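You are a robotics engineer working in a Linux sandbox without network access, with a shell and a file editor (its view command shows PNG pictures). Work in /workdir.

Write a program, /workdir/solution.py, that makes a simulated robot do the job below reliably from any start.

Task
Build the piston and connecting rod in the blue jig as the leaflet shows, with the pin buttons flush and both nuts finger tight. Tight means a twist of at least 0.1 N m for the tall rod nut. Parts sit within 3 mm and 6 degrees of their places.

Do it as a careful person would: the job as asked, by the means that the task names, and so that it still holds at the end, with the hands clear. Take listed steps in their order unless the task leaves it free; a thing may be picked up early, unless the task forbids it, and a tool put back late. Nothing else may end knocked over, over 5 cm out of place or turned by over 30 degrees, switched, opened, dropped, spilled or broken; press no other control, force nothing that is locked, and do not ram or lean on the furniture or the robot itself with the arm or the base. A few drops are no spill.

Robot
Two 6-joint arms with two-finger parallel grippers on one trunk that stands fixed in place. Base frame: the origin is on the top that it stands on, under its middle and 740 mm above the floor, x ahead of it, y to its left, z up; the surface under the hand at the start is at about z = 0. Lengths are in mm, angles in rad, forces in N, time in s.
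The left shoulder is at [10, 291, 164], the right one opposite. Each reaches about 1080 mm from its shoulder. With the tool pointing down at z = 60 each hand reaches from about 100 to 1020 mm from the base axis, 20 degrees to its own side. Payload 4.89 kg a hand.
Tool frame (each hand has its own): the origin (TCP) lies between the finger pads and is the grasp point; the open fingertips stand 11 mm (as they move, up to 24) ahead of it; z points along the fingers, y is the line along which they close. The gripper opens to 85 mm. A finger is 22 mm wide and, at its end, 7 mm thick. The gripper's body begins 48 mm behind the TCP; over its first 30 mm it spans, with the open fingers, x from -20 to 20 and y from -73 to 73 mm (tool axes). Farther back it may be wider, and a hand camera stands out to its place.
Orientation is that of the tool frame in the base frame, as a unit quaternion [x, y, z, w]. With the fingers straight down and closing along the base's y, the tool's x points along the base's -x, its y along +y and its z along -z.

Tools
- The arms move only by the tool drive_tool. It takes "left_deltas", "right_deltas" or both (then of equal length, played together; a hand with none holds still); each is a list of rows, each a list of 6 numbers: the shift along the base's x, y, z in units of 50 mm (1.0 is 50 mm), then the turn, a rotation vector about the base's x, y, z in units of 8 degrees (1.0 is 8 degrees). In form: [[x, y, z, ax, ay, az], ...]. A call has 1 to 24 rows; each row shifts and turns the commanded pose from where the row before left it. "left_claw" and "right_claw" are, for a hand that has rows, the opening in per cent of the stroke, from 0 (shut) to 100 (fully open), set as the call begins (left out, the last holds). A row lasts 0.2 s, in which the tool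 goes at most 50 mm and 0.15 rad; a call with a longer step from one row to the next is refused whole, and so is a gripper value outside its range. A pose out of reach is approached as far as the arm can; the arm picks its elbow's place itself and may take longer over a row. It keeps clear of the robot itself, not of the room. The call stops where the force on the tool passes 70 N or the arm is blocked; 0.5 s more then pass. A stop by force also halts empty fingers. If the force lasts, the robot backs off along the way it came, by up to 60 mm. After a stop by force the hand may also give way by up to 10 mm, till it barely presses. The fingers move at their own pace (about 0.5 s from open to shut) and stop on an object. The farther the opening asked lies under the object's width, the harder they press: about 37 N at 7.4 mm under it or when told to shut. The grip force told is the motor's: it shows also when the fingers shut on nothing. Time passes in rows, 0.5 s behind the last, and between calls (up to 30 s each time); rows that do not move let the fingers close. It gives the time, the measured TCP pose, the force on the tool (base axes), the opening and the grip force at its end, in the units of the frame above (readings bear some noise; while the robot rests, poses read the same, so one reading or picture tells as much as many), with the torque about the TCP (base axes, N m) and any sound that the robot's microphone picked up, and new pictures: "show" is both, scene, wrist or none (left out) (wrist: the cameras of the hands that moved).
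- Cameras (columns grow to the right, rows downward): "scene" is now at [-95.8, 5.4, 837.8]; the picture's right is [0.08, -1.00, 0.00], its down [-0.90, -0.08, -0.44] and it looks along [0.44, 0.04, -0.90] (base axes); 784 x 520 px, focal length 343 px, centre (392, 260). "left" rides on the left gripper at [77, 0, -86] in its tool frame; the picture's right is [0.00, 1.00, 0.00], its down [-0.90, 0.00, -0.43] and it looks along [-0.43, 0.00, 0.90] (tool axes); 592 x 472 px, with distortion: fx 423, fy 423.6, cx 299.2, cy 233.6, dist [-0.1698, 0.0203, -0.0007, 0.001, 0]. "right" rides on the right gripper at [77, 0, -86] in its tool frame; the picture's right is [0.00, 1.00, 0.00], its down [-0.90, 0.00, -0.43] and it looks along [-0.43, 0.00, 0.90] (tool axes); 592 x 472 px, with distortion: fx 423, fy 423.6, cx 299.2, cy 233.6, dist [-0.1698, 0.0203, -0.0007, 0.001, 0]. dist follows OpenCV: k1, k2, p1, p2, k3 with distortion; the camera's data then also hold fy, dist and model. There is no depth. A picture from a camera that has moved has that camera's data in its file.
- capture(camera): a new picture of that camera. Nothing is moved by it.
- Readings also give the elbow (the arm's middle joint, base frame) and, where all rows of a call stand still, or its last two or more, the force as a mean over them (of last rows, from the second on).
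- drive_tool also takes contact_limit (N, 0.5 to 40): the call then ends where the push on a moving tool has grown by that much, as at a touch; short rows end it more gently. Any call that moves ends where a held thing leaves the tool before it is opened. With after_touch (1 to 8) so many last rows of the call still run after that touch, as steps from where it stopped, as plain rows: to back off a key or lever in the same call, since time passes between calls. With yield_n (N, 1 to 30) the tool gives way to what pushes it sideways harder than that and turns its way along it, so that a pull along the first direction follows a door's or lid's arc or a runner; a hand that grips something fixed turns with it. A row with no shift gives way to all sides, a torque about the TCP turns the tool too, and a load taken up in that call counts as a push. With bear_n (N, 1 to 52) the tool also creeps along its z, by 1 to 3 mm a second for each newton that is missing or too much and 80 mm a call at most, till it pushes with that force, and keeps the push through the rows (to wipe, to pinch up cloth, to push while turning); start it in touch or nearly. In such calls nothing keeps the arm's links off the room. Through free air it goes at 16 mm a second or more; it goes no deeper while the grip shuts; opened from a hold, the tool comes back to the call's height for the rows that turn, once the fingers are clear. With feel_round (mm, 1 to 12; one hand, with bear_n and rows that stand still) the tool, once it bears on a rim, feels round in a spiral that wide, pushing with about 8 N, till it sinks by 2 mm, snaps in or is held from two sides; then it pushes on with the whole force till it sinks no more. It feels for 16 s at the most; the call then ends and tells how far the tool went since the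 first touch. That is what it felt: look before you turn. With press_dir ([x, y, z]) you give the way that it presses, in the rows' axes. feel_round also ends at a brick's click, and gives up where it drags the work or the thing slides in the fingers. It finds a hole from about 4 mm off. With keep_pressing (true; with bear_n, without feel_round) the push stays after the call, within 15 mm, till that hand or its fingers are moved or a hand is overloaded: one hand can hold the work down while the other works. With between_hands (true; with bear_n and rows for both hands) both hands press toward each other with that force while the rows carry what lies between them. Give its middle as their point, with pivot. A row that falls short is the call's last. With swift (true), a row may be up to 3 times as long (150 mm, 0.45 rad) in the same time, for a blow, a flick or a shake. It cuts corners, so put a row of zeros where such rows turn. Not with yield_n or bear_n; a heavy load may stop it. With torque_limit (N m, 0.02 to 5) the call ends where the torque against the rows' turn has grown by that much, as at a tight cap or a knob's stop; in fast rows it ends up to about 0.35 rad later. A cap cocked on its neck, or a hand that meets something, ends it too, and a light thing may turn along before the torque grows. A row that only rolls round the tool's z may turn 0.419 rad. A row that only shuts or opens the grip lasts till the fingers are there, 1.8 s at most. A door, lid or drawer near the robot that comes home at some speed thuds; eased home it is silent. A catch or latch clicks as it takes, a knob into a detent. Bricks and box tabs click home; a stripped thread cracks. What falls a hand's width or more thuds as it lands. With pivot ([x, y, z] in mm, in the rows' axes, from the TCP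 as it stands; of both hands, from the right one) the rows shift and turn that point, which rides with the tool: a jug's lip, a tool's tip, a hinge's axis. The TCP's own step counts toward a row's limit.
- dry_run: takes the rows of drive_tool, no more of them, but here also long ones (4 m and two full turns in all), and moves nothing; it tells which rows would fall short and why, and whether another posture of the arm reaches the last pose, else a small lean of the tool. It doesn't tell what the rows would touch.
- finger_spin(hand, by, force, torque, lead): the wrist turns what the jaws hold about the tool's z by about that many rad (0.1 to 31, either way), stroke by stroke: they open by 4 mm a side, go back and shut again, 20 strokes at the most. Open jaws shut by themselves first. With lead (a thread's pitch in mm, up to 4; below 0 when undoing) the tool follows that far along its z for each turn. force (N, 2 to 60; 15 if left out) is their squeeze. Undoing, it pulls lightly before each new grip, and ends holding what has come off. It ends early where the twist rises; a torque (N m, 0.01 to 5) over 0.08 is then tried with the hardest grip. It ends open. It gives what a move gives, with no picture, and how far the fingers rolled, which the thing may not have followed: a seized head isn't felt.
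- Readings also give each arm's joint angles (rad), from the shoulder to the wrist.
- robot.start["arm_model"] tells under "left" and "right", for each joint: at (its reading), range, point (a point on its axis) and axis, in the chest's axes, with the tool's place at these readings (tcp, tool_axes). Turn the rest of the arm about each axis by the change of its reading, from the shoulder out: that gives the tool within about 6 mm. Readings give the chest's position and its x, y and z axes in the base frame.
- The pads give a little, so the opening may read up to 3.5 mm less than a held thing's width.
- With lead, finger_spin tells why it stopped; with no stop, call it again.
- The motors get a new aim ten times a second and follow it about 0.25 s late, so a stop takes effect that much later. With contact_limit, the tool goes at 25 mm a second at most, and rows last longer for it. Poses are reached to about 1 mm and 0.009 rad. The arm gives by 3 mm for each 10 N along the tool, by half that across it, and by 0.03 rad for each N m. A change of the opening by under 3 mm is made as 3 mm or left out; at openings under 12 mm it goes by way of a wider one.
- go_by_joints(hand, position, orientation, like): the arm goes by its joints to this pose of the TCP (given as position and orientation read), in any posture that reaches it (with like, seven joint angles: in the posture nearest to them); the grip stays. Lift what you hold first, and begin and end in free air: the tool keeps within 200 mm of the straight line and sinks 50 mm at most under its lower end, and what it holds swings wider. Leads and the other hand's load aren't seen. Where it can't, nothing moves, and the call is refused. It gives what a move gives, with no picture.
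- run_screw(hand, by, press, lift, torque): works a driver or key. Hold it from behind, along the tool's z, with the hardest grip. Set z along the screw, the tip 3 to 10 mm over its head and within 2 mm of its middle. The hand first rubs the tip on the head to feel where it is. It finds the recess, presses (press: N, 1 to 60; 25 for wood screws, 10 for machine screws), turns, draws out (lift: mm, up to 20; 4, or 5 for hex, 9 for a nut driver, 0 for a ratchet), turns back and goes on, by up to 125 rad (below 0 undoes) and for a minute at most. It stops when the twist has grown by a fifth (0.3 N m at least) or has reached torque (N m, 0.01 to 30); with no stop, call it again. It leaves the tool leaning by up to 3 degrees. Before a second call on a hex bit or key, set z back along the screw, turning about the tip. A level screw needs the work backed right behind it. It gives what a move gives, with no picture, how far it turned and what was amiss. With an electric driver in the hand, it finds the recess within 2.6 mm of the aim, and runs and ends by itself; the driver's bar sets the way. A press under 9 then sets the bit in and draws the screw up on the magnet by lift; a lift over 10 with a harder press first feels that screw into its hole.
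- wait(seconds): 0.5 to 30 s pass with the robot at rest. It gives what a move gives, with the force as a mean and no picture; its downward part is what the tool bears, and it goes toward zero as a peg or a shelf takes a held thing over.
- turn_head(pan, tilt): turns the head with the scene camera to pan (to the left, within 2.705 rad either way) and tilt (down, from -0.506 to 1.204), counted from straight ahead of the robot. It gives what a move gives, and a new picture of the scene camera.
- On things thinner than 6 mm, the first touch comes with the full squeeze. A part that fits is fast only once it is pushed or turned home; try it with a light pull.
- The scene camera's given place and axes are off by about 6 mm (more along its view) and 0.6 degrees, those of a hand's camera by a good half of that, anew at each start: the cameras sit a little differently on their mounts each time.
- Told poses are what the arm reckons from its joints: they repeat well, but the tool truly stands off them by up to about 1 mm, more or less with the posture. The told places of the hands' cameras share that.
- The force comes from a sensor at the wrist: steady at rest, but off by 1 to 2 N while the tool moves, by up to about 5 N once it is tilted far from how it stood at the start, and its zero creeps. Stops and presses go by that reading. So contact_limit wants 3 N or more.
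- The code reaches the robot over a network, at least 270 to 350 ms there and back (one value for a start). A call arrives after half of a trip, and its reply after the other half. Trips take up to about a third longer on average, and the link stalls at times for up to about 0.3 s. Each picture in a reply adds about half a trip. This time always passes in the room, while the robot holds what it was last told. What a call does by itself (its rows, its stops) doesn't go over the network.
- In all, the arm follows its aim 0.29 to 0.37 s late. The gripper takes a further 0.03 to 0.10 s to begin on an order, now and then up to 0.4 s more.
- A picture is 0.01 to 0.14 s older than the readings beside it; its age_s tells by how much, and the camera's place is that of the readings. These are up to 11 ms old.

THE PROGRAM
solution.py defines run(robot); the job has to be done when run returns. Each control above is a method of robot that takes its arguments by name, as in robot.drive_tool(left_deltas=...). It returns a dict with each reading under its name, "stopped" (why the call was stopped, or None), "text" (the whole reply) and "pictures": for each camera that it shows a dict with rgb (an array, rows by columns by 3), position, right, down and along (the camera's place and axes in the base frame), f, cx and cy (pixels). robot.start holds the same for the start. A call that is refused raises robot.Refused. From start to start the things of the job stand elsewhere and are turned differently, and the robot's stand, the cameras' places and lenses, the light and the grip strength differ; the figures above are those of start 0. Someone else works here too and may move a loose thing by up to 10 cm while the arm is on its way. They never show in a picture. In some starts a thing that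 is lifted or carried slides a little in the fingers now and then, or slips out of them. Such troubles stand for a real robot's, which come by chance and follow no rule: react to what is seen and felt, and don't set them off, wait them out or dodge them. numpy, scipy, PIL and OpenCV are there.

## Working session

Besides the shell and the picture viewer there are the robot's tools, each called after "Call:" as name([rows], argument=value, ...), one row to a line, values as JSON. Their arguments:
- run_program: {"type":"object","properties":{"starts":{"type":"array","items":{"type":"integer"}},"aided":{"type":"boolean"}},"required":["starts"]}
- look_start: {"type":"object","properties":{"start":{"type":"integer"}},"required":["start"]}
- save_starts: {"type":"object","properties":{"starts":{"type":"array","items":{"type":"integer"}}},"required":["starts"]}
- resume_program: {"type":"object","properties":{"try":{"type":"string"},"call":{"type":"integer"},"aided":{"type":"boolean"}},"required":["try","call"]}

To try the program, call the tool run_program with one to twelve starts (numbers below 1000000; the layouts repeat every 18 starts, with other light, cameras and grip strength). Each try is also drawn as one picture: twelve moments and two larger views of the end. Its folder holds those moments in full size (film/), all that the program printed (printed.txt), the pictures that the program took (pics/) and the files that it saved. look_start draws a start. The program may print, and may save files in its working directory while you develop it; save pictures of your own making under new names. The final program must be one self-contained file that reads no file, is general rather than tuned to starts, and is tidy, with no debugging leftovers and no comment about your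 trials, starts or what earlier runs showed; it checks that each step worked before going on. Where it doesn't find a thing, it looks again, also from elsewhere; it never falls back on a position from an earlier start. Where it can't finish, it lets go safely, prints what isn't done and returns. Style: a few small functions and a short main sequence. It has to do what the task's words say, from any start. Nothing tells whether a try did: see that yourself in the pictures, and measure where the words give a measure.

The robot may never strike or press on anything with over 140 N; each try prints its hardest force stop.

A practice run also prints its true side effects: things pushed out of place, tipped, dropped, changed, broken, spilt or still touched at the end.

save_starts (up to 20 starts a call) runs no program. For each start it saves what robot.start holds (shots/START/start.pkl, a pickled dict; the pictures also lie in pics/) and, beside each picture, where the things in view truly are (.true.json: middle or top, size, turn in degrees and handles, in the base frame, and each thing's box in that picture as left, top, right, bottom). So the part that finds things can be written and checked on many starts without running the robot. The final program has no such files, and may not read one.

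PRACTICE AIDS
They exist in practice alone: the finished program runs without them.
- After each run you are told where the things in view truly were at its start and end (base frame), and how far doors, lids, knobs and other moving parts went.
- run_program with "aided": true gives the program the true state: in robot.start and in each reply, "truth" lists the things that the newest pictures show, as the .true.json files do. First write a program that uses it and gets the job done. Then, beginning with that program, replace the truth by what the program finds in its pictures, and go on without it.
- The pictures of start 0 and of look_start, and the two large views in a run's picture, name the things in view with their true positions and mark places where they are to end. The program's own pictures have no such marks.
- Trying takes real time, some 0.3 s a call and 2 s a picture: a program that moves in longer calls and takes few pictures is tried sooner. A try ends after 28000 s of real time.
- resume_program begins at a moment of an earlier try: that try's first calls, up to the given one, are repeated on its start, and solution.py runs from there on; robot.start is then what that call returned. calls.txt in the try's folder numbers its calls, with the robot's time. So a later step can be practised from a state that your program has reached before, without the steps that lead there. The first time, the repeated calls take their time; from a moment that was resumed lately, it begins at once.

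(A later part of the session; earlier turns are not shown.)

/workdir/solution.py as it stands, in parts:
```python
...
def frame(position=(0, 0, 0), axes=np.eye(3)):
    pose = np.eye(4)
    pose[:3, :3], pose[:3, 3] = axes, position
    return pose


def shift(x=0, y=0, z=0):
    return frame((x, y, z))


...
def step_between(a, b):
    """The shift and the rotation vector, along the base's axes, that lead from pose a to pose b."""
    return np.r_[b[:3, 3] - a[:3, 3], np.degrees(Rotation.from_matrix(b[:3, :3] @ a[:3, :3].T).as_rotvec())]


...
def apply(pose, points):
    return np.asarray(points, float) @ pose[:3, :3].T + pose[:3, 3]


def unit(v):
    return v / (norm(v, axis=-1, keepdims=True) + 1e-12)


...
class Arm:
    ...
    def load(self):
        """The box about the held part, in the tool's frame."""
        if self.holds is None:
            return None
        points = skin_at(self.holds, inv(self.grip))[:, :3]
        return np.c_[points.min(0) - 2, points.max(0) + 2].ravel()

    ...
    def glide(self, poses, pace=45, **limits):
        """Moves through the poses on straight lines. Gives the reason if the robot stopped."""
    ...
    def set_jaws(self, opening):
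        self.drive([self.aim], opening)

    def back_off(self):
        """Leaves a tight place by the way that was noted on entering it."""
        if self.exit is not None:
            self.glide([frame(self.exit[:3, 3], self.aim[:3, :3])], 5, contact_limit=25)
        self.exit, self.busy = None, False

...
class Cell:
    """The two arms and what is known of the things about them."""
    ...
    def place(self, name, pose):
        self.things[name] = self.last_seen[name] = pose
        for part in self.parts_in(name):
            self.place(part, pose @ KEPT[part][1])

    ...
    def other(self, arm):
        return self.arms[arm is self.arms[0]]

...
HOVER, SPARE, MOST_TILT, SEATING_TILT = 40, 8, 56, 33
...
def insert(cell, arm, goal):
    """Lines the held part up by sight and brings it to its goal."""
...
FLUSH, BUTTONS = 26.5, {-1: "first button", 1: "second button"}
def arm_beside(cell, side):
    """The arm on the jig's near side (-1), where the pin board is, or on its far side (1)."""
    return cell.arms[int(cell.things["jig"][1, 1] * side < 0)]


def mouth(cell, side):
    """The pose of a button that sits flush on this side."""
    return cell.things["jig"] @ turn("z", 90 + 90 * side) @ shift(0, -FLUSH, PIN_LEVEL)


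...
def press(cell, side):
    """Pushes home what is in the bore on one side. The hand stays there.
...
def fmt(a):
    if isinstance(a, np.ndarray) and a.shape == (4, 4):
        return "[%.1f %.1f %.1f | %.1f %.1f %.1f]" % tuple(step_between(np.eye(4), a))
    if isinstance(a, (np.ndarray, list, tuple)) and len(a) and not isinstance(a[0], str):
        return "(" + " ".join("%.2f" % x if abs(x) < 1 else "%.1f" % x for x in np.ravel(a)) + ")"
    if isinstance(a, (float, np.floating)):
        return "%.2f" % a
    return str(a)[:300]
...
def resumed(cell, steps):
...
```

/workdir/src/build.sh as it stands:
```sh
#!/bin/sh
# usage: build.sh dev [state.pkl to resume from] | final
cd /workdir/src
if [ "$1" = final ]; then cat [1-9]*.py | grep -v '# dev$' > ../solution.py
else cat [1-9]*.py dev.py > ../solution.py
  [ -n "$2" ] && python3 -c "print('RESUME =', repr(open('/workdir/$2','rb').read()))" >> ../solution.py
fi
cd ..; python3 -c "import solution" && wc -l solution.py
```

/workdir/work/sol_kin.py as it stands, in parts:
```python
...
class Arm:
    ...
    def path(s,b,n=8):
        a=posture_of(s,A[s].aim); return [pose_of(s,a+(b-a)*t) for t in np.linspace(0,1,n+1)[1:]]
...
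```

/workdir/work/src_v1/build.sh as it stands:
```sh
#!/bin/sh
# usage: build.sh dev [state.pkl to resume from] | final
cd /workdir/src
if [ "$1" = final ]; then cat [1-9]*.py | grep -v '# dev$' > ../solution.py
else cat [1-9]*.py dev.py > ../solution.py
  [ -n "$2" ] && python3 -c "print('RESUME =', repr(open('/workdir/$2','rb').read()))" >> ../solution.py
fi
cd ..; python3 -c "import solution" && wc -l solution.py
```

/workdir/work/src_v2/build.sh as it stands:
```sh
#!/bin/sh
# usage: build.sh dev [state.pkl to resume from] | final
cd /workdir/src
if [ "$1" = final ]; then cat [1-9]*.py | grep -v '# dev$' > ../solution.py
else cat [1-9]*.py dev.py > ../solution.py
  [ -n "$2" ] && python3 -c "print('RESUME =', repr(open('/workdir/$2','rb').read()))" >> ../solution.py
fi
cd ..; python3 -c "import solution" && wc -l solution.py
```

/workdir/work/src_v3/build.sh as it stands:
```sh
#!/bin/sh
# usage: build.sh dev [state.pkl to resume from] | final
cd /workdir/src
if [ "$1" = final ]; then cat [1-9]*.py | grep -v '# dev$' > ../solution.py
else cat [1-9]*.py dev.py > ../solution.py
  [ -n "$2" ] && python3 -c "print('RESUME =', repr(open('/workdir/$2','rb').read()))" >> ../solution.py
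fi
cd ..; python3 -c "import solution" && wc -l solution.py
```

```bash
cd /workdir && awk '$1>=625 && $1<=662' runs/022_start19/moves.txt | cut -c1-250; echo;  awk '$1>=335 && $1<=372' runs/022_start23/moves.txt | cut -c1-250; echo;  awk '$1>=335 && $1<=372' runs/022_start23/log.txt | cut -c1-250
```

```text
 626.7 left n2 [265.8 146.8 139.9 | 153.4 90.5 -5.3] miss (0.22 -0.48 -0.06 0.18 0.09 0.05) F (0.80 -0.70 -0.70) w 13.6  
 629.1 left n7 [177.7 36.9 80.9 | -127.4 -127.0 -0.0] miss (-0.04 0.10 -0.24 0.08 0.08 -0.19) F (0.80 -0.40 0.20) w 13.6  
 631.4 left n1 [178.8 36.1 79.8 | 127.8 126.4 -0.5] miss (-0.06 -0.18 -0.36 -0.14 0.08 -0.00) F (0.50 -0.80 -0.20) w 13.6  
 635.9 left n18 [178.9 7.4 80.3 | 128.0 126.2 -0.5] miss (0.03 5.1 0.14 -0.14 0.08 -0.17) F (0.50 0.00 -1.8) w 13.6 {'contact_limit': 7} stopped in row 18 (left hand): the force on the tool changed by as much as was asked; the commanded pose now lies
 637.3 left n1 [178.9 7.4 80.3 | 128.0 126.2 -0.4] miss (0.00 0.00 0.00 0.08 -0.08 0.00) F (0.60 -1.1 -1.5) w 21.6  
 639.9 left n8 [178.8 7.6 120.0 | 127.8 126.4 -0.4] miss (-0.16 -0.08 -0.30 0.04 -0.04 0.16) F (0.00 -1.5 -0.70) w 21.6 {'contact_limit': 25} 
 641.8 left n2 [179.1 7.5 199.9 | 127.8 126.3 -0.5] miss (0.14 -0.18 -0.06 -0.12 -0.04 0.16) F (-0.20 -0.40 -0.10) w 21.6  
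 643.2 left n1 [179.1 7.4 200.2 | 127.8 126.4 -0.4] miss (0.07 -0.19 0.27 0.10 -0.02 0.08) F (-0.10 -0.70 -0.10) w 6.8  
 645.8 left n8 [177.2 52.6 78.2 | 110.3 110.3 -29.4] miss (-0.53 0.35 0.54 0.00 -0.16 0.02) F (0.70 0.60 0.80) w 6.8  
 647.0 left n1 [177.2 52.2 77.5 | 110.2 110.5 -29.4] miss (-0.53 -0.05 -0.16 0.00 -0.11 0.17) F (0.80 0.50 0.80) w 6.8  
 652.4 left n19 [177.5 17.3 77.0 | 110.3 110.3 -29.4] miss (-0.25 2.1 -0.66 0.00 -0.16 0.02) F (0.60 2.0 0.30) w 4.8 {'contact_limit': 7} stopped in row 19 (left hand): the force on the tool changed by as much as was asked; the commanded pose now lie
 654.8 left n7 [177.2 51.1 77.7 | 110.3 110.3 -29.4] miss (-0.53 -1.1 0.04 0.00 0.00 0.00) F (0.80 -0.30 0.20) w 6.0 {'contact_limit': 25} 
 657.4 right n8 [178.1 -111.2 79.7 | -115.5 114.9 22.6] miss (0.29 -2.2 -0.82 0.10 0.02 0.31) F (0.30 -0.10 0.20) w 5.6 {'contact_limit': 25} 
 658.8 right n1 [178.2 -111.1 79.8 | -115.6 114.9 22.4] miss (0.39 -2.1 -0.72 0.02 -0.06 0.29) F (0.00 -0.20 0.20) w 40.5  
 660.7 left n1 [177.2 52.2 77.7 | 110.3 110.3 -29.4] miss (-0.53 -0.05 0.04 0.00 0.00 0.00) F (0.60 -0.20 0.50) w 40.0  

 335.7 left n5 [237.3 364.0 50.5 | -86.0 -138.5 40.4] miss (-0.23 -0.03 -0.46 -0.08 -0.02 0.22) F (1.7 -0.40 0.20) w 13.5 {'contact_limit': 20} 
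 338.2 left n3 [236.9 363.8 169.4 | -86.2 -138.6 40.2] miss (-0.63 -0.23 -0.61 -0.06 -0.20 0.15) F (1.4 -0.30 0.30) w 13.5  
 342.2 left n15 [181.3 46.5 78.6 | -110.2 -110.5 29.6] miss (0.51 0.38 -0.25 0.12 0.08 0.17) F (0.30 0.40 0.10) w 13.5  
 344.3 left n1 [181.1 46.5 79.8 | -110.0 -111.9 31.2] miss (0.16 0.21 0.38 -0.01 0.00 -0.27) F (0.50 0.10 -0.10) w 13.5  
 348.8 left n19 [180.2 19.1 79.0 | -110.0 -111.9 31.2] miss (-0.72 6.8 -0.42 -0.01 0.00 -0.27) F (0.60 1.5 -0.50) w 13.5 {'contact_limit': 7} stopped in row 18 (left hand): the force on the tool changed by as much as was asked; the commanded pose now
 350.2 left n1 [180.3 19.2 79.0 | -110.0 -111.9 31.2] miss (0.10 0.10 0.00 0.00 0.00 0.00) F (0.30 0.40 -0.10) w 22.4  
 352.8 left n8 [200.9 20.3 113.6 | -110.0 -111.9 31.2] miss (0.71 0.04 -0.03 0.00 0.00 0.00) F (0.90 0.10 -0.40) w 22.4 {'contact_limit': 25} 
 355.0 left n3 [200.4 19.8 230.3 | -110.0 -112.2 31.2] miss (0.21 -0.46 0.29 -0.11 -0.16 0.20) F (0.90 0.40 0.00) w 22.4  
 356.5 left n1 [200.3 19.8 230.3 | -110.0 -112.1 31.2] miss (0.01 -0.23 0.15 0.00 -0.02 -0.00) F (0.80 0.70 -0.50) w 6.5  
 359.5 left n10 [172.2 59.6 80.1 | 114.9 115.5 -22.6] miss (0.14 0.30 -0.43 -0.10 0.14 0.34) F (1.3 -0.40 1.1) w 6.5  
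 364.3 left n19 [172.2 25.2 79.8 | 115.1 115.6 -22.4] miss (0.17 2.9 -0.73 0.16 0.21 0.24) F (0.90 2.0 0.90) w 6.5 {'contact_limit': 7} stopped in row 19 (left hand): the force on the tool changed by as much as was asked; the commanded pose now lies 
 366.7 left n7 [172.8 59.6 80.5 | 115.0 115.5 -22.4] miss (0.74 0.30 -0.03 -0.16 -0.16 0.03) F (1.4 -0.40 1.1) w 6.5 {'contact_limit': 25} 
 369.3 right n8 [185.8 -98.2 75.7 | -115.2 115.2 22.4] miss (-0.83 -2.5 -0.64 0.02 0.00 0.04) F (0.10 -0.30 0.10) w 21.9 {'contact_limit': 25} 
 370.7 left n1 [172.9 59.5 80.5 | 115.3 115.3 -22.4] miss (0.84 0.20 -0.03 -0.10 -0.13 -0.22) F (1.2 -0.60 0.80) w 40.5  

 342.2 pic 26 left TRUE-belief (-0.69 2.0 -0.91) tilt 90 yaw -174.00
 342.2 in hand first button (-0.37 0.33 -0.60 1.1 -0.00 -0.72) -> (-0.57 0.33 -0.91) 0.53
 342.2 sighted piston [-0.4 0.1 -0.0 | 0.0 -0.0 0.9] 0.51
 348.8 feed first button (0.00 0.00 0.00) -1.19 (0.60 1.5 -0.50)
 364.3 press -1 0 [-0.0 -19.0 17.6 | -115.2 115.2 22.4] -0.10 (0.90 2.0 0.90) True
 370.7 pic 27 left piston -0 t0 on pin -0 t14 button -75 t74
 370.7 brass 0.92
```

```bash
cd /workdir && grep -n -E " 635.9| 637.3" runs/022_start19/calls.txt; grep -n -E " 348.8" runs/022_start23/calls.txt; cat > work/exp12.py <<'EOF'

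def truths(cell, replies):
    J = inv(cell.things["jig"]); out = {}
    for reply in replies:
        for t in reply.get("truth") or []:
            if t["name"] in ("new piston", "gudgeon pin", "pin button") and "centre" in t:
                c = apply(J, t["centre"])
                if abs(c[0]) < 100 and abs(c[1]) < 140:
                    out["%s(%.0f %.0f %.0f t%s y%s)" % (t["name"][-6:], *c, t["tilt"], t["yaw"])] = 1
    return " ".join(out)

def run(robot):
    global watch
    cell = Cell(robot); resumed(cell, [0] * 12)
    for a in cell.arms:
        a.aim, a.opening = a.pose, a.width
    side = SIDE
    arm = arm_beside(cell, side); cell.other(arm).busy = True
    old = watch
    def spy(arm, poses, limits):
        old(arm, poses, limits)
        print("%.1f" % arm.reading["t"], fmt(inv(cell.things["jig"]) @ arm.pose)[:22], arm.width, fmt(arm.reading[arm.side + "_force"]), truths(cell, [robot.capture(camera=c) for c in (arm.side, cell.other(arm).side)]))
    watch = spy
    spy(arm, [arm.aim], {})
    arm.exit = arm.aim @ shift(z=-HOVER)
    arm.set_jaws(arm.width + SPARE)
    arm.glide([arm.aim @ shift(z=-6)], 5, contact_limit=25)
    arm.back_off()
    for s in range(-1, side + 1, 2):
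        cell.place(BUTTONS[s], mouth(cell, s)); cell.built.append(BUTTONS[s])
    real = arm.glide
    def stepwise(poses, pace=45, **limits):
        if pace == 2:
            goal = poses[-1]; d = unit((arm.aim - goal)[:3, 3])
            for gap in (14, 10, 7, 4):
                if real([frame(gap * d) @ goal], pace, **limits):
                    return "stop"
        return real(poses, pace, **limits)
    arm.glide = stepwise
    press(cell, side)
    arm.back_off()
EOF
src/build.sh dev runs/022_start30/state08.pkl && (echo "SIDE = -1"; cat work/exp12.py) >> solution.py
```

```text
290:290 635.9 s drive_tool
291:291 637.3 s drive_tool
147:147 348.8 s drive_tool
1896 solution.py
```

Call:
resume_program(try="022_start30", call=162, aided=true)

```text
start 30: the program ran to its end; ended at 409 s after 40 calls; force stops 0; side effects: pr piston is still touched; picture: runs/023_start30/film.png
truly, at the start (base frame, mm): new piston middle [458.0, 214.0, 24.0], turned 92.0 degrees; connecting rod middle [294.0, 87.0, 80.0], turned -101.0 degrees; gudgeon pin middle [184.0, 248.0, 38.0], turned -90.0 degrees; bearing shell middle [286.0, -311.0, 32.0], turned -91.0 degrees; crankpin gauge middle [287.0, -251.0, 44.0], turned -91.0 degrees; bearing shell middle [285.0, -366.0, 24.0], turned -91.0 degrees; rod cap middle [312.0, -456.0, 18.0], turned -32.0 degrees; tall rod nut middle [139.0, -64.0, 7.0], turned 92.0 degrees; tall rod nut middle [327.0, -46.0, 8.0], turned -133.0 degrees; leaflet middle [550.0, -61.0, 133.0], turned -94.0 degrees; rod rack middle [294.0, 87.0, 51.0], turned -101.0 degrees
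truly, at the end (base frame, mm): new piston middle [221.0, -70.0, 60.0], turned 90.0 degrees; connecting rod middle [222.0, -70.0, 117.0], turned -90.0 degrees; gudgeon pin middle [222.0, -71.0, 63.0], turned 90.0 degrees; pin button middle [192.0, 93.0, 9.0], turned 45.0 degrees; tall rod nut middle [139.0, -64.0, 7.0], turned 92.0 degrees; tall rod nut middle [327.0, -46.0, 8.0], turned -133.0 degrees; rod rack middle [294.0, 87.0, 51.0], turned -101.0 degrees; bearing board middle [241.0, -305.0, 24.0], turned -91.0 degrees; pin board middle [211.0, 248.0, 24.0], turned -90.0 degrees; leaflet middle [550.0, -61.0, 133.0], turned -94.0 degrees
371.6 [-7.5 -39.6 78.5 | -11 13.9 (0.30 2.6 0.10) piston(0 -0 60 t0 y89.0) on pin(0 1 63 t6 y90.0) button(0 -25 63 t87 y-3.0)
374.0 [-7.5 -39.7 78.5 | -11 22.1 (0.10 1.8 0.60) piston(0 -0 60 t0 y89.0) on pin(-1 -0 63 t4 y90.0)
376.4 [-10.2 -40.5 83.6 | -1 22.1 (-0.10 2.0 0.10) piston(0 -0 60 t0 y89.0) on pin(-1 -0 63 t4 y90.0)
379.8 [-26.8 -41.3 113.4 | - 22.1 (-0.80 1.7 0.50) piston(-1 -0 60 t0 y89.0) on pin(-1 -0 63 t4 y89.0)
383.5 [-26.7 -41.3 230.6 | - 22.1 (-0.10 1.6 -0.30) piston(-1 -0 60 t0 y89.0) on pin(-1 -0 63 t4 y89.0) on pin(-1 -0 63 t5 y89.0)
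385.9 [-26.9 -41.1 230.5 | - 6.5 (0.30 1.7 -0.20) piston(-1 -0 60 t0 y89.0) on pin(-1 -0 63 t5 y89.0) piston(-1 -1 60 t0 y89.0)
389.9 [0.2 -79.4 81.0 | -115 6.5 (0.20 0.70 0.40) piston(-1 -1 60 t0 y89.0) on pin(-1 -0 63 t4 y89.0)
394.4 [0.6 -56.4 80.4 | -115 6.5 (-0.10 0.60 0.20) piston(-1 -1 60 t0 y89.0) on pin(-1 -0 63 t4 y89.0)
396.8 [0.2 -52.2 80.3 | -115 6.5 (-0.60 0.60 0.20) piston(-1 -1 60 t0 y89.0) on pin(-1 -0 63 t4 y89.0)
399.2 [0.6 -50.1 80.2 | -115 6.5 (-0.10 1.3 -0.30) piston(-1 -1 60 t0 y89.0) on pin(-1 -0 63 t4 y89.0)
401.7 [0.1 -46.8 80.5 | -115 6.5 (-0.60 0.90 -0.40) piston(-1 -1 60 t0 y89.0) on pin(-1 -0 63 t4 y89.0)
404.4 [0.6 -45.2 80.3 | -115 6.5 (-0.30 2.3 0.60) piston(0 -0 60 t0 y90.0) on pin(-1 1 63 t5 y90.0)
407.9 [-0.1 -78.6 81.0 | -11 6.5 (-0.20 -0.10 0.20) piston(0 -0 60 t0 y90.0) on pin(-1 1 63 t5 y90.0)
```

```bash
cd /workdir && cat runs/021_start26/printed.txt | cut -c1-200 | head -40; cat > work/exp13.py <<'EOF'

def truths(cell, replies):
    J = inv(cell.things["jig"]); out = {}
    for reply in replies:
        for t in reply.get("truth") or []:
            if t["name"] in ("new piston", "gudgeon pin", "pin button") and "centre" in t:
                c = apply(J, t["centre"])
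                if abs(c[0]) < 100 and abs(c[1]) < 140:
                    out["%s(%.0f %.0f %.0f t%s)" % (t["name"][-3:], *c, t["tilt"])] = 1
    return " ".join(out)

def run(robot):
    cell = Cell(robot); resumed(cell, [0] * 12)
    for a in cell.arms:
        a.aim, a.opening = a.pose, a.width
    arm = arm_beside(cell, SIDE); J = cell.things["jig"][:3, :3]
    ref = arm.pose
    def at(dx, dy, dz):
        return frame(J @ (dx, dy * SIDE, dz)) @ ref
    def say(tag, look=True):
        print(tag, fmt(J.T @ step_between(ref, arm.pose)[:3]), fmt(J.T @ arm.reading[arm.side + "_force"]), truths(cell, [robot.capture(camera=arm.side)]) if look else "")
    say("start")
    for dx, dz in ((0, 0), (0, 0.6), (0, 1.2), (0, 1.8), (0, -0.6), (0, -1.2), (0, -1.8), (0.8, 0), (-0.8, 0), (1.6, 0), (-1.6, 0), (0, 0)):
        arm.glide([frame(J @ (0, 3 * SIDE, 0)) @ arm.aim], 3)
        arm.glide([at(dx, 3, dz), at(dx, -8, dz)], 2, contact_limit=7)
        say((dx, dz))
EOF
src/build.sh dev runs/022_start30/state08.pkl && (echo "SIDE = -1"; cat work/exp13.py) >> solution.py
```

```text
(0, 0) push (0.09 1.5 0.03) (-0.50 -0.50 -1.0) True piston(-0.6 1.3 60.0 t0) on pin(-1.6 5.3 63.0 t10) button(-0.6 -21.7 63.0 t88)
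     feel (-5.7 3.7 6.1) (0.80 -7.6 -5.3) 16s  piston(-3.6 2.3 63.0 t8) on pin(-4.6 7.3 66.0 t8) button(-5.6 -19.7 68.0 t83)
     out  13.7 piston(-2.6 1.3 63.0 t6) on pin(-3.6 5.3 66.0 t7) button(-0.6 -46.7 64.0 t84)
(0, 1.2) push (-0.71 2.8 -0.07) (-0.40 -1.1 -0.80) True piston(-0.6 2.3 60.0 t0) on pin(-0.6 6.3 63.0 t8) button(-0.6 -20.7 64.0 t83)
     feel (-5.1 3.5 1.5) (1.5 -1.2 -1.5) 14s nd): it sank and bears again, or is held from piston(-3.6 2.3 62.0 t4) on pin(-3.6 7.3 64.0 t3) button(-4.6 -19.7 65.0 t86)
     out  13.7 piston(-1.6 1.3 60.0 t0) on pin(-1.6 4.3 63.0 t6) button(-0.6 -48.7 65.0 t87)
(0, -1.2) push (0.39 1.4 -0.47) (0.30 -1.2 -0.30) True piston(-1.6 2.3 60.0 t0) on pin(-1.6 8.3 63.0 t5) button(0.4 -21.7 61.0 t87)
     feel (-4.7 4.5 4.4) (0.20 -5.0 -0.80) 19s  piston(-2.6 3.3 62.0 t4) on pin(-3.6 8.3 65.0 t3) button(-3.6 -19.7 66.0 t85)
     out  13.7 piston(-1.6 0.3 60.0 t0) on pin(-1.6 6.3 63.0 t4) button(0.4 -48.7 62.0 t86)
(1.5, 0) push (0.19 1.6 -0.37) (0.10 -1.1 -0.70) True piston(-1.6 2.3 60.0 t0) on pin(-1.6 8.3 63.0 t2) button(1.4 -21.7 62.0 t86)
     feel (-3.0 4.6 3.4) (0.20 -8.1 -0.20) 18s  piston(-1.6 3.3 61.0 t3) on pin(-1.6 8.3 64.0 t13) button(-1.6 -19.7 66.0 t84)
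     out  13.7 piston(-1.6 1.3 60.0 t0) on pin(-1.6 5.3 63.0 t10) button(1.4 -47.7 62.0 t85)
(-1.5, 0) push (-0.41 2.9 -0.27) (-0.10 -0.90 -0.90) True piston(-1.6 2.3 60.0 t0) on pin(-1.6 8.3 63.0 t15) button(-1.6 -20.7 62.0 t85)
     feel (1.7 4.7 3.6) (-1.6 -8.3 -1.0) 18s  piston(-0.6 3.3 61.0 t3) on pin(-0.6 8.3 64.0 t18) button(0.4 -19.7 66.0 t83)
     out  13.7 piston(-1.6 1.3 60.0 t0) on pin(-1.6 6.3 63.0 t19) button(-0.6 -47.7 63.0 t84)
(0, 2.4) push (-0.11 3.4 -0.17) (-0.80 -2.6 -1.1) True piston(-1.6 2.3 61.0 t1) on pin(-1.6 8.3 63.0 t18) button(-0.6 -20.7 65.0 t83)
     feel (-0.91 3.7 -1.5) (-0.60 -8.3 2.4) 18s  piston(-1.6 2.3 61.0 t1) on pin(-1.6 8.3 63.0 t18) button(-0.6 -19.7 64.0 t86)
     out  13.7 piston(-1.6 2.3 60.0 t0) on pin(-1.6 7.3 63.0 t18) button(-0.6 -47.7 63.0 t86)
(0, -2.4) push (0.19 0.43 -0.57) (-0.30 -1.5 -0.30) True piston(-1.6 2.3 60.0 t0) on pin(-1.6 7.3 63.0 t18) button(0.4 -23.7 60.0 t87)
     feel (-4.4 3.5 3.8) (3.4 -5.2 -1.5) 18s  piston(-2.6 2.3 61.0 t2) on pin(-2.6 8.3 64.0 t25) button(-4.6 -20.7 64.0 t87)
     out  13.7 piston(-1.6 2.3 60.0 t0) on pin(-1.6 8.3 63.0 t22) button(-1.6 -48.7 62.0 t87)
(2, 2) push (-0.11 2.1 -0.57) (-0.50 -0.80 -1.0) True piston(-1.6 2.3 60.0 t0) on pin(-1.6 8.3 63.0 t22) button(1.4 -21.7 64.0 t88)
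     feel (-3.2 4.6 3.2) (-2.3 -9.6 -3.0) 18s  piston(-1.6 3.3 62.0 t4) on pin(-2.6 9.3 65.0 t33) button(-1.6 -19.7 68.0 t85)
     out  13.7 piston(-1.6 1.3 60.0 t0) on pin(-1.6 7.3 63.0 t36) button(3.4 -47.7 66.0 t86)
(0, 0) push (0.49 2.6 -0.57) (-0.50 -1.5 -1.3) True piston(-1.6 2.3 60.0 t0) on pin(-1.6 8.3 63.0 t33) button(0.4 -21.7 62.0 t85)
     feel (-2.9 4.5 3.9) (1.3 -7.0 -3.9) 18s  piston(-2.6 3.3 61.0 t3) on pin(-2.6 8.3 64.0 t37) button(-2.6 -19.7 66.0 t84)
     out  13.7 piston(-1.6 1.3 60.0 t0) on pin(-1.6 7.3 63.0 t36) button(-0.6 -48.7 64.0 t84)
1896 solution.py
```

Call:
resume_program(try="022_start30", call=162, aided=true)

```text
start 30: the program ran to its end; ended at 420 s after 38 calls; force stops 0; side effects: pr piston is still touched; pr button0 is still touched; picture: runs/024_start30/film.png
truly, at the start (base frame, mm): new piston middle [458.0, 214.0, 24.0], turned 92.0 degrees; connecting rod middle [294.0, 87.0, 80.0], turned -101.0 degrees; gudgeon pin middle [184.0, 248.0, 38.0], turned -90.0 degrees; bearing shell middle [286.0, -311.0, 32.0], turned -91.0 degrees; crankpin gauge middle [287.0, -251.0, 44.0], turned -91.0 degrees; bearing shell middle [285.0, -366.0, 24.0], turned -91.0 degrees; rod cap middle [312.0, -456.0, 18.0], turned -32.0 degrees; tall rod nut middle [139.0, -64.0, 7.0], turned 92.0 degrees; tall rod nut middle [327.0, -46.0, 8.0], turned -133.0 degrees; leaflet middle [550.0, -61.0, 133.0], turned -94.0 degrees; rod rack middle [294.0, 87.0, 51.0], turned -101.0 degrees
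truly, at the end (base frame, mm): new piston middle [222.0, -71.0, 60.0], turned 91.0 degrees; connecting rod middle [222.0, -70.0, 117.0], turned -90.0 degrees; gudgeon pin middle [222.0, -73.0, 63.0], turned 91.0 degrees; pin button middle [221.0, -46.0, 63.0], turned -2.0 degrees; tall rod nut middle [139.0, -64.0, 7.0], turned 92.0 degrees; tall rod nut middle [327.0, -46.0, 8.0], turned -133.0 degrees; rod rack middle [294.0, 87.0, 51.0], turned -101.0 degrees; bearing board middle [241.0, -305.0, 24.0], turned -91.0 degrees; pin board middle [211.0, 248.0, 24.0], turned -90.0 degrees; leaflet middle [550.0, -61.0, 133.0], turned -94.0 degrees
start (0.00 0.00 0.00) (-0.30 -2.6 0.10) ton(0 -0 60 t0) pin(0 1 63 t6) ton(0 -25 63 t87)
(0, 0) (-0.10 0.40 -0.30) (-0.50 -2.8 0.60) ton(-1 -0 60 t0) pin(0 1 63 t4) ton(0 -24 63 t87)
(0, 0.6) (-0.20 0.80 0.80) (0.40 -3.4 0.10) ton(-1 1 60 t0) pin(-1 2 63 t1) ton(0 -24 64 t87)
(0, 1.2) (0.10 0.70 1.2) (-0.50 -3.0 -0.10) ton(-1 1 60 t0) pin(-1 2 63 t2) ton(0 -24 64 t87)
(0, 1.8) (0.00 0.90 1.7) (-0.10 -3.7 -0.50) ton(-1 1 60 t1) pin(-1 -0 63 t3) ton(0 -24 65 t86)
(0, -0.6) (0.30 0.60 -0.60) (-0.30 -3.2 -0.40) ton(-1 1 60 t0) pin(-1 -1 63 t2) ton(0 -24 63 t87)
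(0, -1.2) (0.10 0.50 -0.80) (-0.70 -3.5 0.30) ton(-1 1 60 t0) pin(-1 -0 63 t1) ton(0 -24 62 t87)
(0, -1.8) (-0.30 0.40 -1.0) (-0.50 -3.2 5.2) ton(-1 1 60 t0) pin(-1 2 63 t3) ton(0 -24 62 t88)
(0.8, 0) (0.40 0.60 -0.70) (-0.20 -2.7 0.20) ton(-1 1 60 t0) pin(-1 1 63 t1) ton(1 -24 63 t88)
(-0.8, 0) (0.10 0.60 -0.50) (0.10 -3.0 -0.10) ton(-1 1 60 t0) pin(-1 2 63 t2) ton(0 -24 63 t88)
(1.6, 0) (1.00 -0.80 0.10) (-1.4 -2.4 0.50) ton(-1 1 60 t0) pin(-1 3 63 t2) ton(1 -25 63 t88)
(-1.6, 0) (-0.80 0.80 -0.40) (-0.00 -3.0 0.30) ton(-1 1 60 t0) pin(-1 3 63 t2) ton(-1 -24 63 t88)
(0, 0) (-0.30 0.60 0.10) (-0.00 -3.0 0.10) ton(-1 1 60 t0) pin(-1 3 63 t1) ton(0 -24 63 t88)
```

```bash
cd /workdir; python3 - <<'EOF'
import pickle,glob,numpy as np,sys
sys.path.insert(0,'/workdir')
import solution as S
np.set_printoptions(precision=1,suppress=True,linewidth=200)
shown=0
for run in sorted(glob.glob('runs/022_*'))+sorted(glob.glob('runs/020_*')):
    for f in sorted(glob.glob(run+'/views/*.pkl')):
        v=pickle.load(open(f,'rb'))
        T=[t for t in v['truth'] if t['name']=='pin button' and 'centre' in t]
        if not T: continue
        if not shown: print(T[0]); shown=1
        if v['holds'] and 'button' in v['holds']:
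            P=v['meta']['tool']@np.linalg.inv(v['grip']); tag='HELD '+v['holds']
            c=S.apply(P,[0,8.2,0]); t=min(T,key=lambda t:np.linalg.norm(t['centre']-c))
            J=v['things']['jig']; 
            pis=[q for q in v['truth'] if q['name']=='new piston']
            print(run[5:],f[-7:-4],tag,v['side'],S.apply(np.linalg.inv(P),t['centre']),t['tilt'],'jig',J[:2,3], 'pist',pis[0]['centre'] if pis else None)
EOF
```

```text
{'name': 'pin button', 'centre': [249.0, 117.0, 38.0], 'size': [14.0, 14.0, 17.0], 'yaw': -119.0, 'tilt': 94, 'foot_top_z': [30.0, 45.0]}
022_start19 032 HELD first button left [-0.2  7.9 -1.4] 72 jig [177.8 -29.5] pist [178.0, -29.0, 60.0]
022_start19 039 HELD first button right [-0.4  6.4 -1.7] 91 jig [177.8 -29.5] pist [178.0, -31.0, 60.0]
022_start19 042 HELD second button left [-0.1  8.8 -0.7] 90 jig [177.8 -29.5] pist [178.0, -29.0, 60.0]
022_start19 050 HELD second button left [ 0.1  6.7 -1.1] 91 jig [177.8 -29.5] pist [178.0, -29.0, 60.0]
022_start20 026 HELD first button right [-2.2  6.6 -1.1] 90 jig [178.6  70.5] pist [178.0, 69.0, 60.0]
022_start20 029 HELD second button left [ 1.2  8.3 -0.4] 89 jig [178.6  70.5] pist [178.0, 71.0, 60.0]
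022_start23 026 HELD first button left [ 0.7  6.2 -0.9] 90 jig [172.  -20.2] pist [172.0, -19.0, 60.0]
022_start23 035 HELD first button left [0.6 7.5 0.5] 89 jig [172.  -20.2] pist [172.0, -19.0, 61.0]
022_start23 038 HELD second button right [-0.4  7.5 -0.7] 88 jig [172.  -20.2] pist [172.0, -21.0, 60.0]
022_start25 026 HELD first button left [ 0.2  8.8 -1.7] 89 jig [271.8 -19.1] pist [272.0, -19.0, 61.0]
022_start25 029 HELD second button right [-0.9  7.6 -1.8] 90 jig [271.8 -19.1] pist [272.0, -21.0, 60.0]
022_start25 030 HELD second button right [-0.8  7.3 -1.9] 89 jig [271.8 -19.1] pist [272.0, -21.0, 60.0]
022_start25 038 HELD second button right [-0.6  7.2 -0.4] 91 jig [271.8 -19.1] pist [272.0, -21.0, 60.0]
022_start30 028 HELD first button left [-1.9  6.7  0. ] 86 jig [221.1 -70.3] pist [222.0, -69.0, 60.0]
022_start4 032 HELD first button left [-2.1  9.   4.2] 90 jig [271.8 -68.9] pist [272.0, -69.0, 60.0]
020_start20 030 HELD first button right [-1.9  7.4 -1.6] 90 jig [178.5  70.5] pist [178.0, 71.0, 60.0]
020_start20 036 HELD second button left [ 0.5  7.5 -0.3] 89 jig [178.5  70.5] pist [178.0, 71.0, 60.0]
020_start23 030 HELD first button left [ 0.3  6.9 -0.3] 90 jig [172.1 -20.1] pist [172.0, -21.0, 60.0]
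020_start23 036 HELD first button left [-0.3  8.5 -0.6] 93 jig [172.1 -20.1] pist [172.0, -21.0, 60.0]
020_start23 039 HELD second button right [-0.2  7.3  0.7] 88 jig [172.1 -20.1] pist [172.0, -21.0, 60.0]
020_start25 034 HELD first button left [ 0.3  8.1 -1.7] 88 jig [271.8 -19.1] pist [272.0, -21.0, 60.0]
020_start25 037 HELD second button right [ 0.5  7.2 -1.8] 88 jig [271.8 -19.1] pist [272.0, -21.0, 60.0]
020_start26 030 HELD first button left [-1.7  9.5  0.3] 88 jig [220.4  31.3] pist [222.0, 29.0, 60.0]
020_start26 036 HELD second button right [ 0.8  5.8 -1.6] 87 jig [220.4  31.3] pist [222.0, 29.0, 60.0]
020_start30 029 HELD first button left [-1.4  7.7 -0.4] 87 jig [221.2 -70.2] pist [222.0, -71.0, 60.0]
020_start30 035 HELD second button right [-0.1  7.4 -1.8] 88 jig [221.2 -70.2] pist [222.0, -71.0, 60.0]
```

```bash
cd /workdir && python3 - <<'EOF'
import pickle,glob,numpy as np,sys
sys.path.insert(0,'/workdir')
import solution as S
np.set_printoptions(precision=1,suppress=True,linewidth=200)
# buttons in their posts, in the true board frame
import json
rows={'pin board':[], 'bearing board':[]}
for run in sorted(glob.glob('runs/022_*'))+sorted(glob.glob('runs/020_*'))+sorted(glob.glob('runs/019_*')):
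    got=set()
    for f in sorted(glob.glob(run+'/views/*.pkl'))[::-1]:
        v=pickle.load(open(f,'rb'))
        for name in ('first button','second button'):
            if name in v['kept'] and name in v['things'] and name not in got:
                P=v['things'][name]; c=S.apply(P,[0,8.2,0])
                T=[t for t in v['truth'] if t['name']=='pin button' and 'centre' in t and np.linalg.norm(t['centre']-c)<10]
                if T:
                    got.add(name); print(run[5:],f[-7:-4],name,S.apply(np.linalg.inv(P),T[0]['centre']),T[0]['tilt'],T[0].get('size'))
EOF
```

```text
022_start19 041 second button [-0.9  8.1 -0.2] 94 [14.0, 14.0, 17.0]
022_start19 031 first button [ 0.4  7.2 -0.3] 94 [14.0, 14.0, 17.0]
022_start20 028 second button [ 0.2  8.3 -0.2] 94 [14.0, 14.0, 17.0]
022_start20 025 first button [ 0.2  6.7 -0.2] 95 [14.0, 14.0, 17.0]
022_start23 037 second button [ 0.5  8.2 -0.2] 94 [14.0, 14.0, 17.0]
022_start23 025 first button [ 1.2  8.3 -0.2] 94 [14.0, 14.0, 17.0]
022_start25 028 second button [ 0.6  6.8 -0.1] 94 [14.0, 14.0, 17.0]
022_start25 025 first button [ 1.   8.6 -0.6] 94 [14.0, 14.0, 17.0]
022_start30 069 second button [ 1.5  8.7 -0.2] 94 [14.0, 14.0, 17.0]
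022_start30 027 first button [-0.7  7.4 -0. ] 94 [14.0, 14.0, 17.0]
022_start4 035 second button [ 0.   6.9 -0.1] 94 [14.0, 14.0, 17.0]
022_start4 031 first button [0.6 8.9 4.5] 94 [14.0, 14.0, 17.0]
020_start19 030 first button [ 0.7  7.1 -0.1] 94 [14.0, 14.0, 17.0]
020_start19 029 second button [-0.8  7.8 -0.2] 94 [14.0, 14.0, 17.0]
020_start20 035 second button [ 0.1  8.3 -0.2] 94 [14.0, 14.0, 17.0]
020_start20 029 first button [-0.7  7.4  0. ] 94 [14.0, 14.0, 17.0]
020_start23 038 second button [ 0.5  7.9 -0.2] 94 [14.0, 14.0, 17.0]
020_start23 029 first button [0.3 7.7 0.1] 94 [14.0, 14.0, 17.0]
020_start25 036 second button [ 0.5  6.8 -0.1] 94 [14.0, 14.0, 17.0]
020_start25 033 first button [ 0.1  8.1 -0. ] 94 [14.0, 14.0, 17.0]
020_start26 035 second button [ 2.2  6.5 -0.1] 94 [14.0, 14.0, 17.0]
020_start26 029 first button [-1.9  8.3  0. ] 94 [14.0, 14.0, 17.0]
020_start30 034 second button [ 1.5  8.7 -0.2] 94 [14.0, 14.0, 17.0]
020_start30 028 first button [-0.8  7.3 -0.1] 94 [14.0, 14.0, 17.0]
019_start12 028 second button [-0.   7.2 -0.1] 94 [14.0, 14.0, 17.0]
019_start15 028 second button [-1.9 10.4 -0.3] 94 [14.0, 14.0, 17.0]
```

```bash
cd /workdir && ls runs/024_start30/pics | tail -4; python3 - <<'EOF'
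import cv2,glob,numpy as np
fs=sorted(glob.glob('runs/024_start30/pics/*left.png'))
print(len(fs))
ims=[cv2.imread(f) for f in (fs[-1],fs[-3])]
out=[cv2.resize(im[150:350,200:400],None,fx=4,fy=4,interpolation=cv2.INTER_CUBIC) for im in ims]
cv2.imwrite('work/m.png',np.hstack(out))
EOF
grep -n -E "pin board" runs/022_start4/log.txt | head
```

```text
234_left.json
234_left.png
237_left.json
237_left.png
13
23: 110.3 locate pin board [279.5 274.7 -4.6 | -0.0 -0.0 -172.2] 0.71
82: 352.3 confirm pin board [-1.1 0.3 -0.1 | 0.0 -0.0 0.2] 0.71
100: 459.4 confirm pin board [-0.2 0.5 -0.3 | -0.0 0.0 -0.0] 0.73
```

View /workdir/work/m.png

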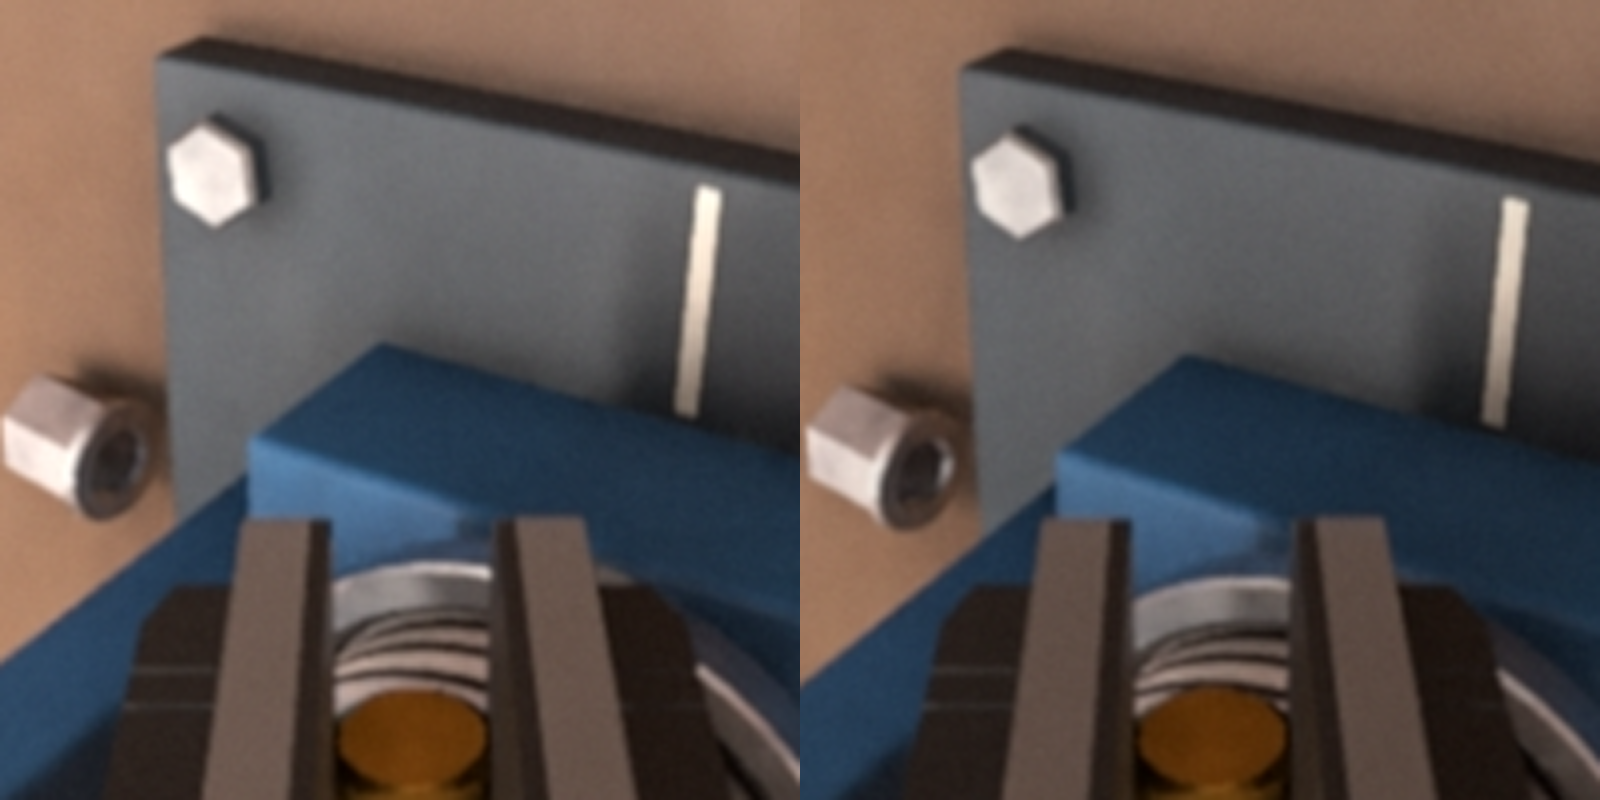

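```bash
cd /workdir && python3 - <<'EOF'
import cv2,glob,numpy as np
fs=sorted(glob.glob('runs/024_start30/pics/*left.png'))
ims=[cv2.imread(f) for f in (fs[-1],fs[-3])]
out=[cv2.resize(im[290:420,240:370],None,fx=6,fy=6,interpolation=cv2.INTER_CUBIC) for im in ims]
cv2.imwrite('work/m.png',np.hstack(out))
EOF
sed -n 1,40p runs/022_start4/log.txt | cut -c1-150 | grep -v " pic "; grep -E "TRUE|sighted|inspect|confirm" runs/022_start4/log.txt | head -30 | cut -c1-150
```

```text
   0.0 ===== finding the things cpu 0.79 MB 89 20:51
  19.4 jig [273.2 -70.2 9.2 | 0.0 0.0 180.0] 0.65
  48.4 set up left [271.8 -68.9 4.5 | -0.0 -0.0 -180.0] (0.00 0.00 -4.5)
  48.4 locate rack [320.5 81.7 -4.5 | -0.0 0.0 -27.9] 0.63
  86.1 set up right [272.4 -70.0 -0.4 | -0.0 -0.0 -179.9] (-0.55 1.1 0.42)
 110.3 locate bearing board [341.3 -303.4 0.0 | -0.0 -0.0 13.6] 0.58
 110.3 locate pin board [279.5 274.7 -4.6 | -0.0 -0.0 -172.2] 0.71
 110.3 locate piston [383.1 -114.4 0.1 | 0.0 0.2 76.2] 0.59
 110.3 locate cap [224.5 -122.1 10.1 | 0.1 0.6 146.1] 0.66
 110.3 locate first nut [199.7 -198.1 0.0 | 0.0 0.0 56.9] 0.71
 110.3 locate second nut [302.5 -121.6 10.0 | 0.0 0.0 8.9] 0.70
 110.3 ===== piston cpu 96.02 MB 395 20:56
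 146.9 take piston left [-0.0 -0.0 41.9 | -177.3 -31.3 -0.0] 70 10.00 (0.17 0.00)
 146.9 confirm piston [0.2 0.1 0.1 | -0.0 0.0 2.0] 0.39
 161.5 in hand piston (-2.4 -0.86 -5.5 -0.17 0.05 -0.31) -> (-0.77 -0.27 -3.3) 0.73
 161.5 sighted jig [-0.8 -0.1 -0.1 | 0.0 -0.0 0.1] 0.40
 175.5 feed piston (0.00 0.00 0.00) -2.79 (-0.40 0.40 0.30)
 179.7 sighted jig [-0.2 0.3 -0.4 | 0.0 -0.0 0.1] 0.35
 179.7 inspect piston [0.4 0.2 -0.5 | -0.0 -0.7 0.4] 0.41
 179.7 ===== rod cpu 107.69 MB 395 20:57
 188.9 take rod left [-0.0 -0.0 20.8 | -127.3 -127.3 -0.0] 78.80 0 (0.00 0.00)
 146.9 confirm piston [0.2 0.1 0.1 | -0.0 0.0 2.0] 0.39
 161.5 pic 18 left TRUE-belief (-2.0 -1.0 -1.0) tilt 0 yaw -94.00
 161.5 sighted jig [-0.8 -0.1 -0.1 | 0.0 -0.0 0.1] 0.40
 179.7 sighted jig [-0.2 0.3 -0.4 | 0.0 -0.0 0.1] 0.35
 179.7 inspect piston [0.4 0.2 -0.5 | -0.0 -0.7 0.4] 0.41
 188.9 confirm rack [1.1 0.1 -0.1 | 0.0 0.0 0.2] 0.73
 188.9 confirm rod [-0.0 -0.0 -0.0 | 0.0 0.0 0.1] 0.74
 202.9 pic 21 left TRUE-belief (-0.94 -1.8 3.0) tilt 0 yaw -90.00
 202.9 sighted jig [-0.2 -0.8 -0.2 | 0.0 0.0 0.3] 0.48
 221.2 sighted jig [-0.1 -0.6 -0.2 | 0.0 0.0 -0.1] 0.40
 221.2 inspect rod [0.5 0.1 -2.6 | -0.1 0.5 -0.1] 0.62
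 229.5 confirm rod [0.2 0.7 -0.1 | 0.0 0.0 -0.2] 0.61
 248.2 pic 24 left TRUE-belief (0.15 -1.5 2.4) tilt 1 yaw -90.00
 248.2 sighted jig [0.1 -1.6 -0.2 | 0.0 0.0 -0.0] 0.53
 277.6 sighted jig [-0.2 -0.5 -0.2 | 0.0 0.0 0.2] 0.41
 277.6 inspect rod [-0.1 -0.2 -3.5 | 0.5 0.3 -0.3] 0.70
 285.7 confirm rod [0.2 0.7 -0.2 | -0.0 0.0 0.2] 0.66
 304.3 pic 27 left TRUE-belief (-0.34 -2.4 4.0) tilt 0 yaw -90.00
 304.3 sighted jig [0.0 -0.6 -0.2 | 0.0 0.0 0.3] 0.53
 334.2 sighted jig [-0.1 -0.5 -0.2 | 0.0 0.0 -0.0] 0.43
 334.2 inspect rod [0.4 0.2 -2.4 | 0.0 0.5 0.1] 0.60
 352.3 confirm pin board [-1.1 0.3 -0.1 | 0.0 -0.0 0.2] 0.71
 352.3 confirm pin [0.0 -0.0 -0.0 | 0.0 -0.0 -0.2] 0.71
 376.9 pic 30 left TRUE-belief (-0.20 -0.95 4.0) tilt 1 yaw 91.00
 376.9 sighted piston [0.1 -0.0 -0.0 | 0.0 0.0 0.1] 0.12
 459.4 confirm pin board [-0.2 0.5 -0.3 | -0.0 0.0 -0.0] 0.73
 459.4 confirm first button [-0.0 -0.0 -0.0 | -0.0 -0.0 -0.1] 0.60
 479.9 pic 32 left TRUE-belief (-0.26 -0.84 4.7) tilt 90 yaw 179.00
 479.9 sighted piston [0.4 -0.3 -0.0 | 0.0 0.0 -0.1] 0.32
```

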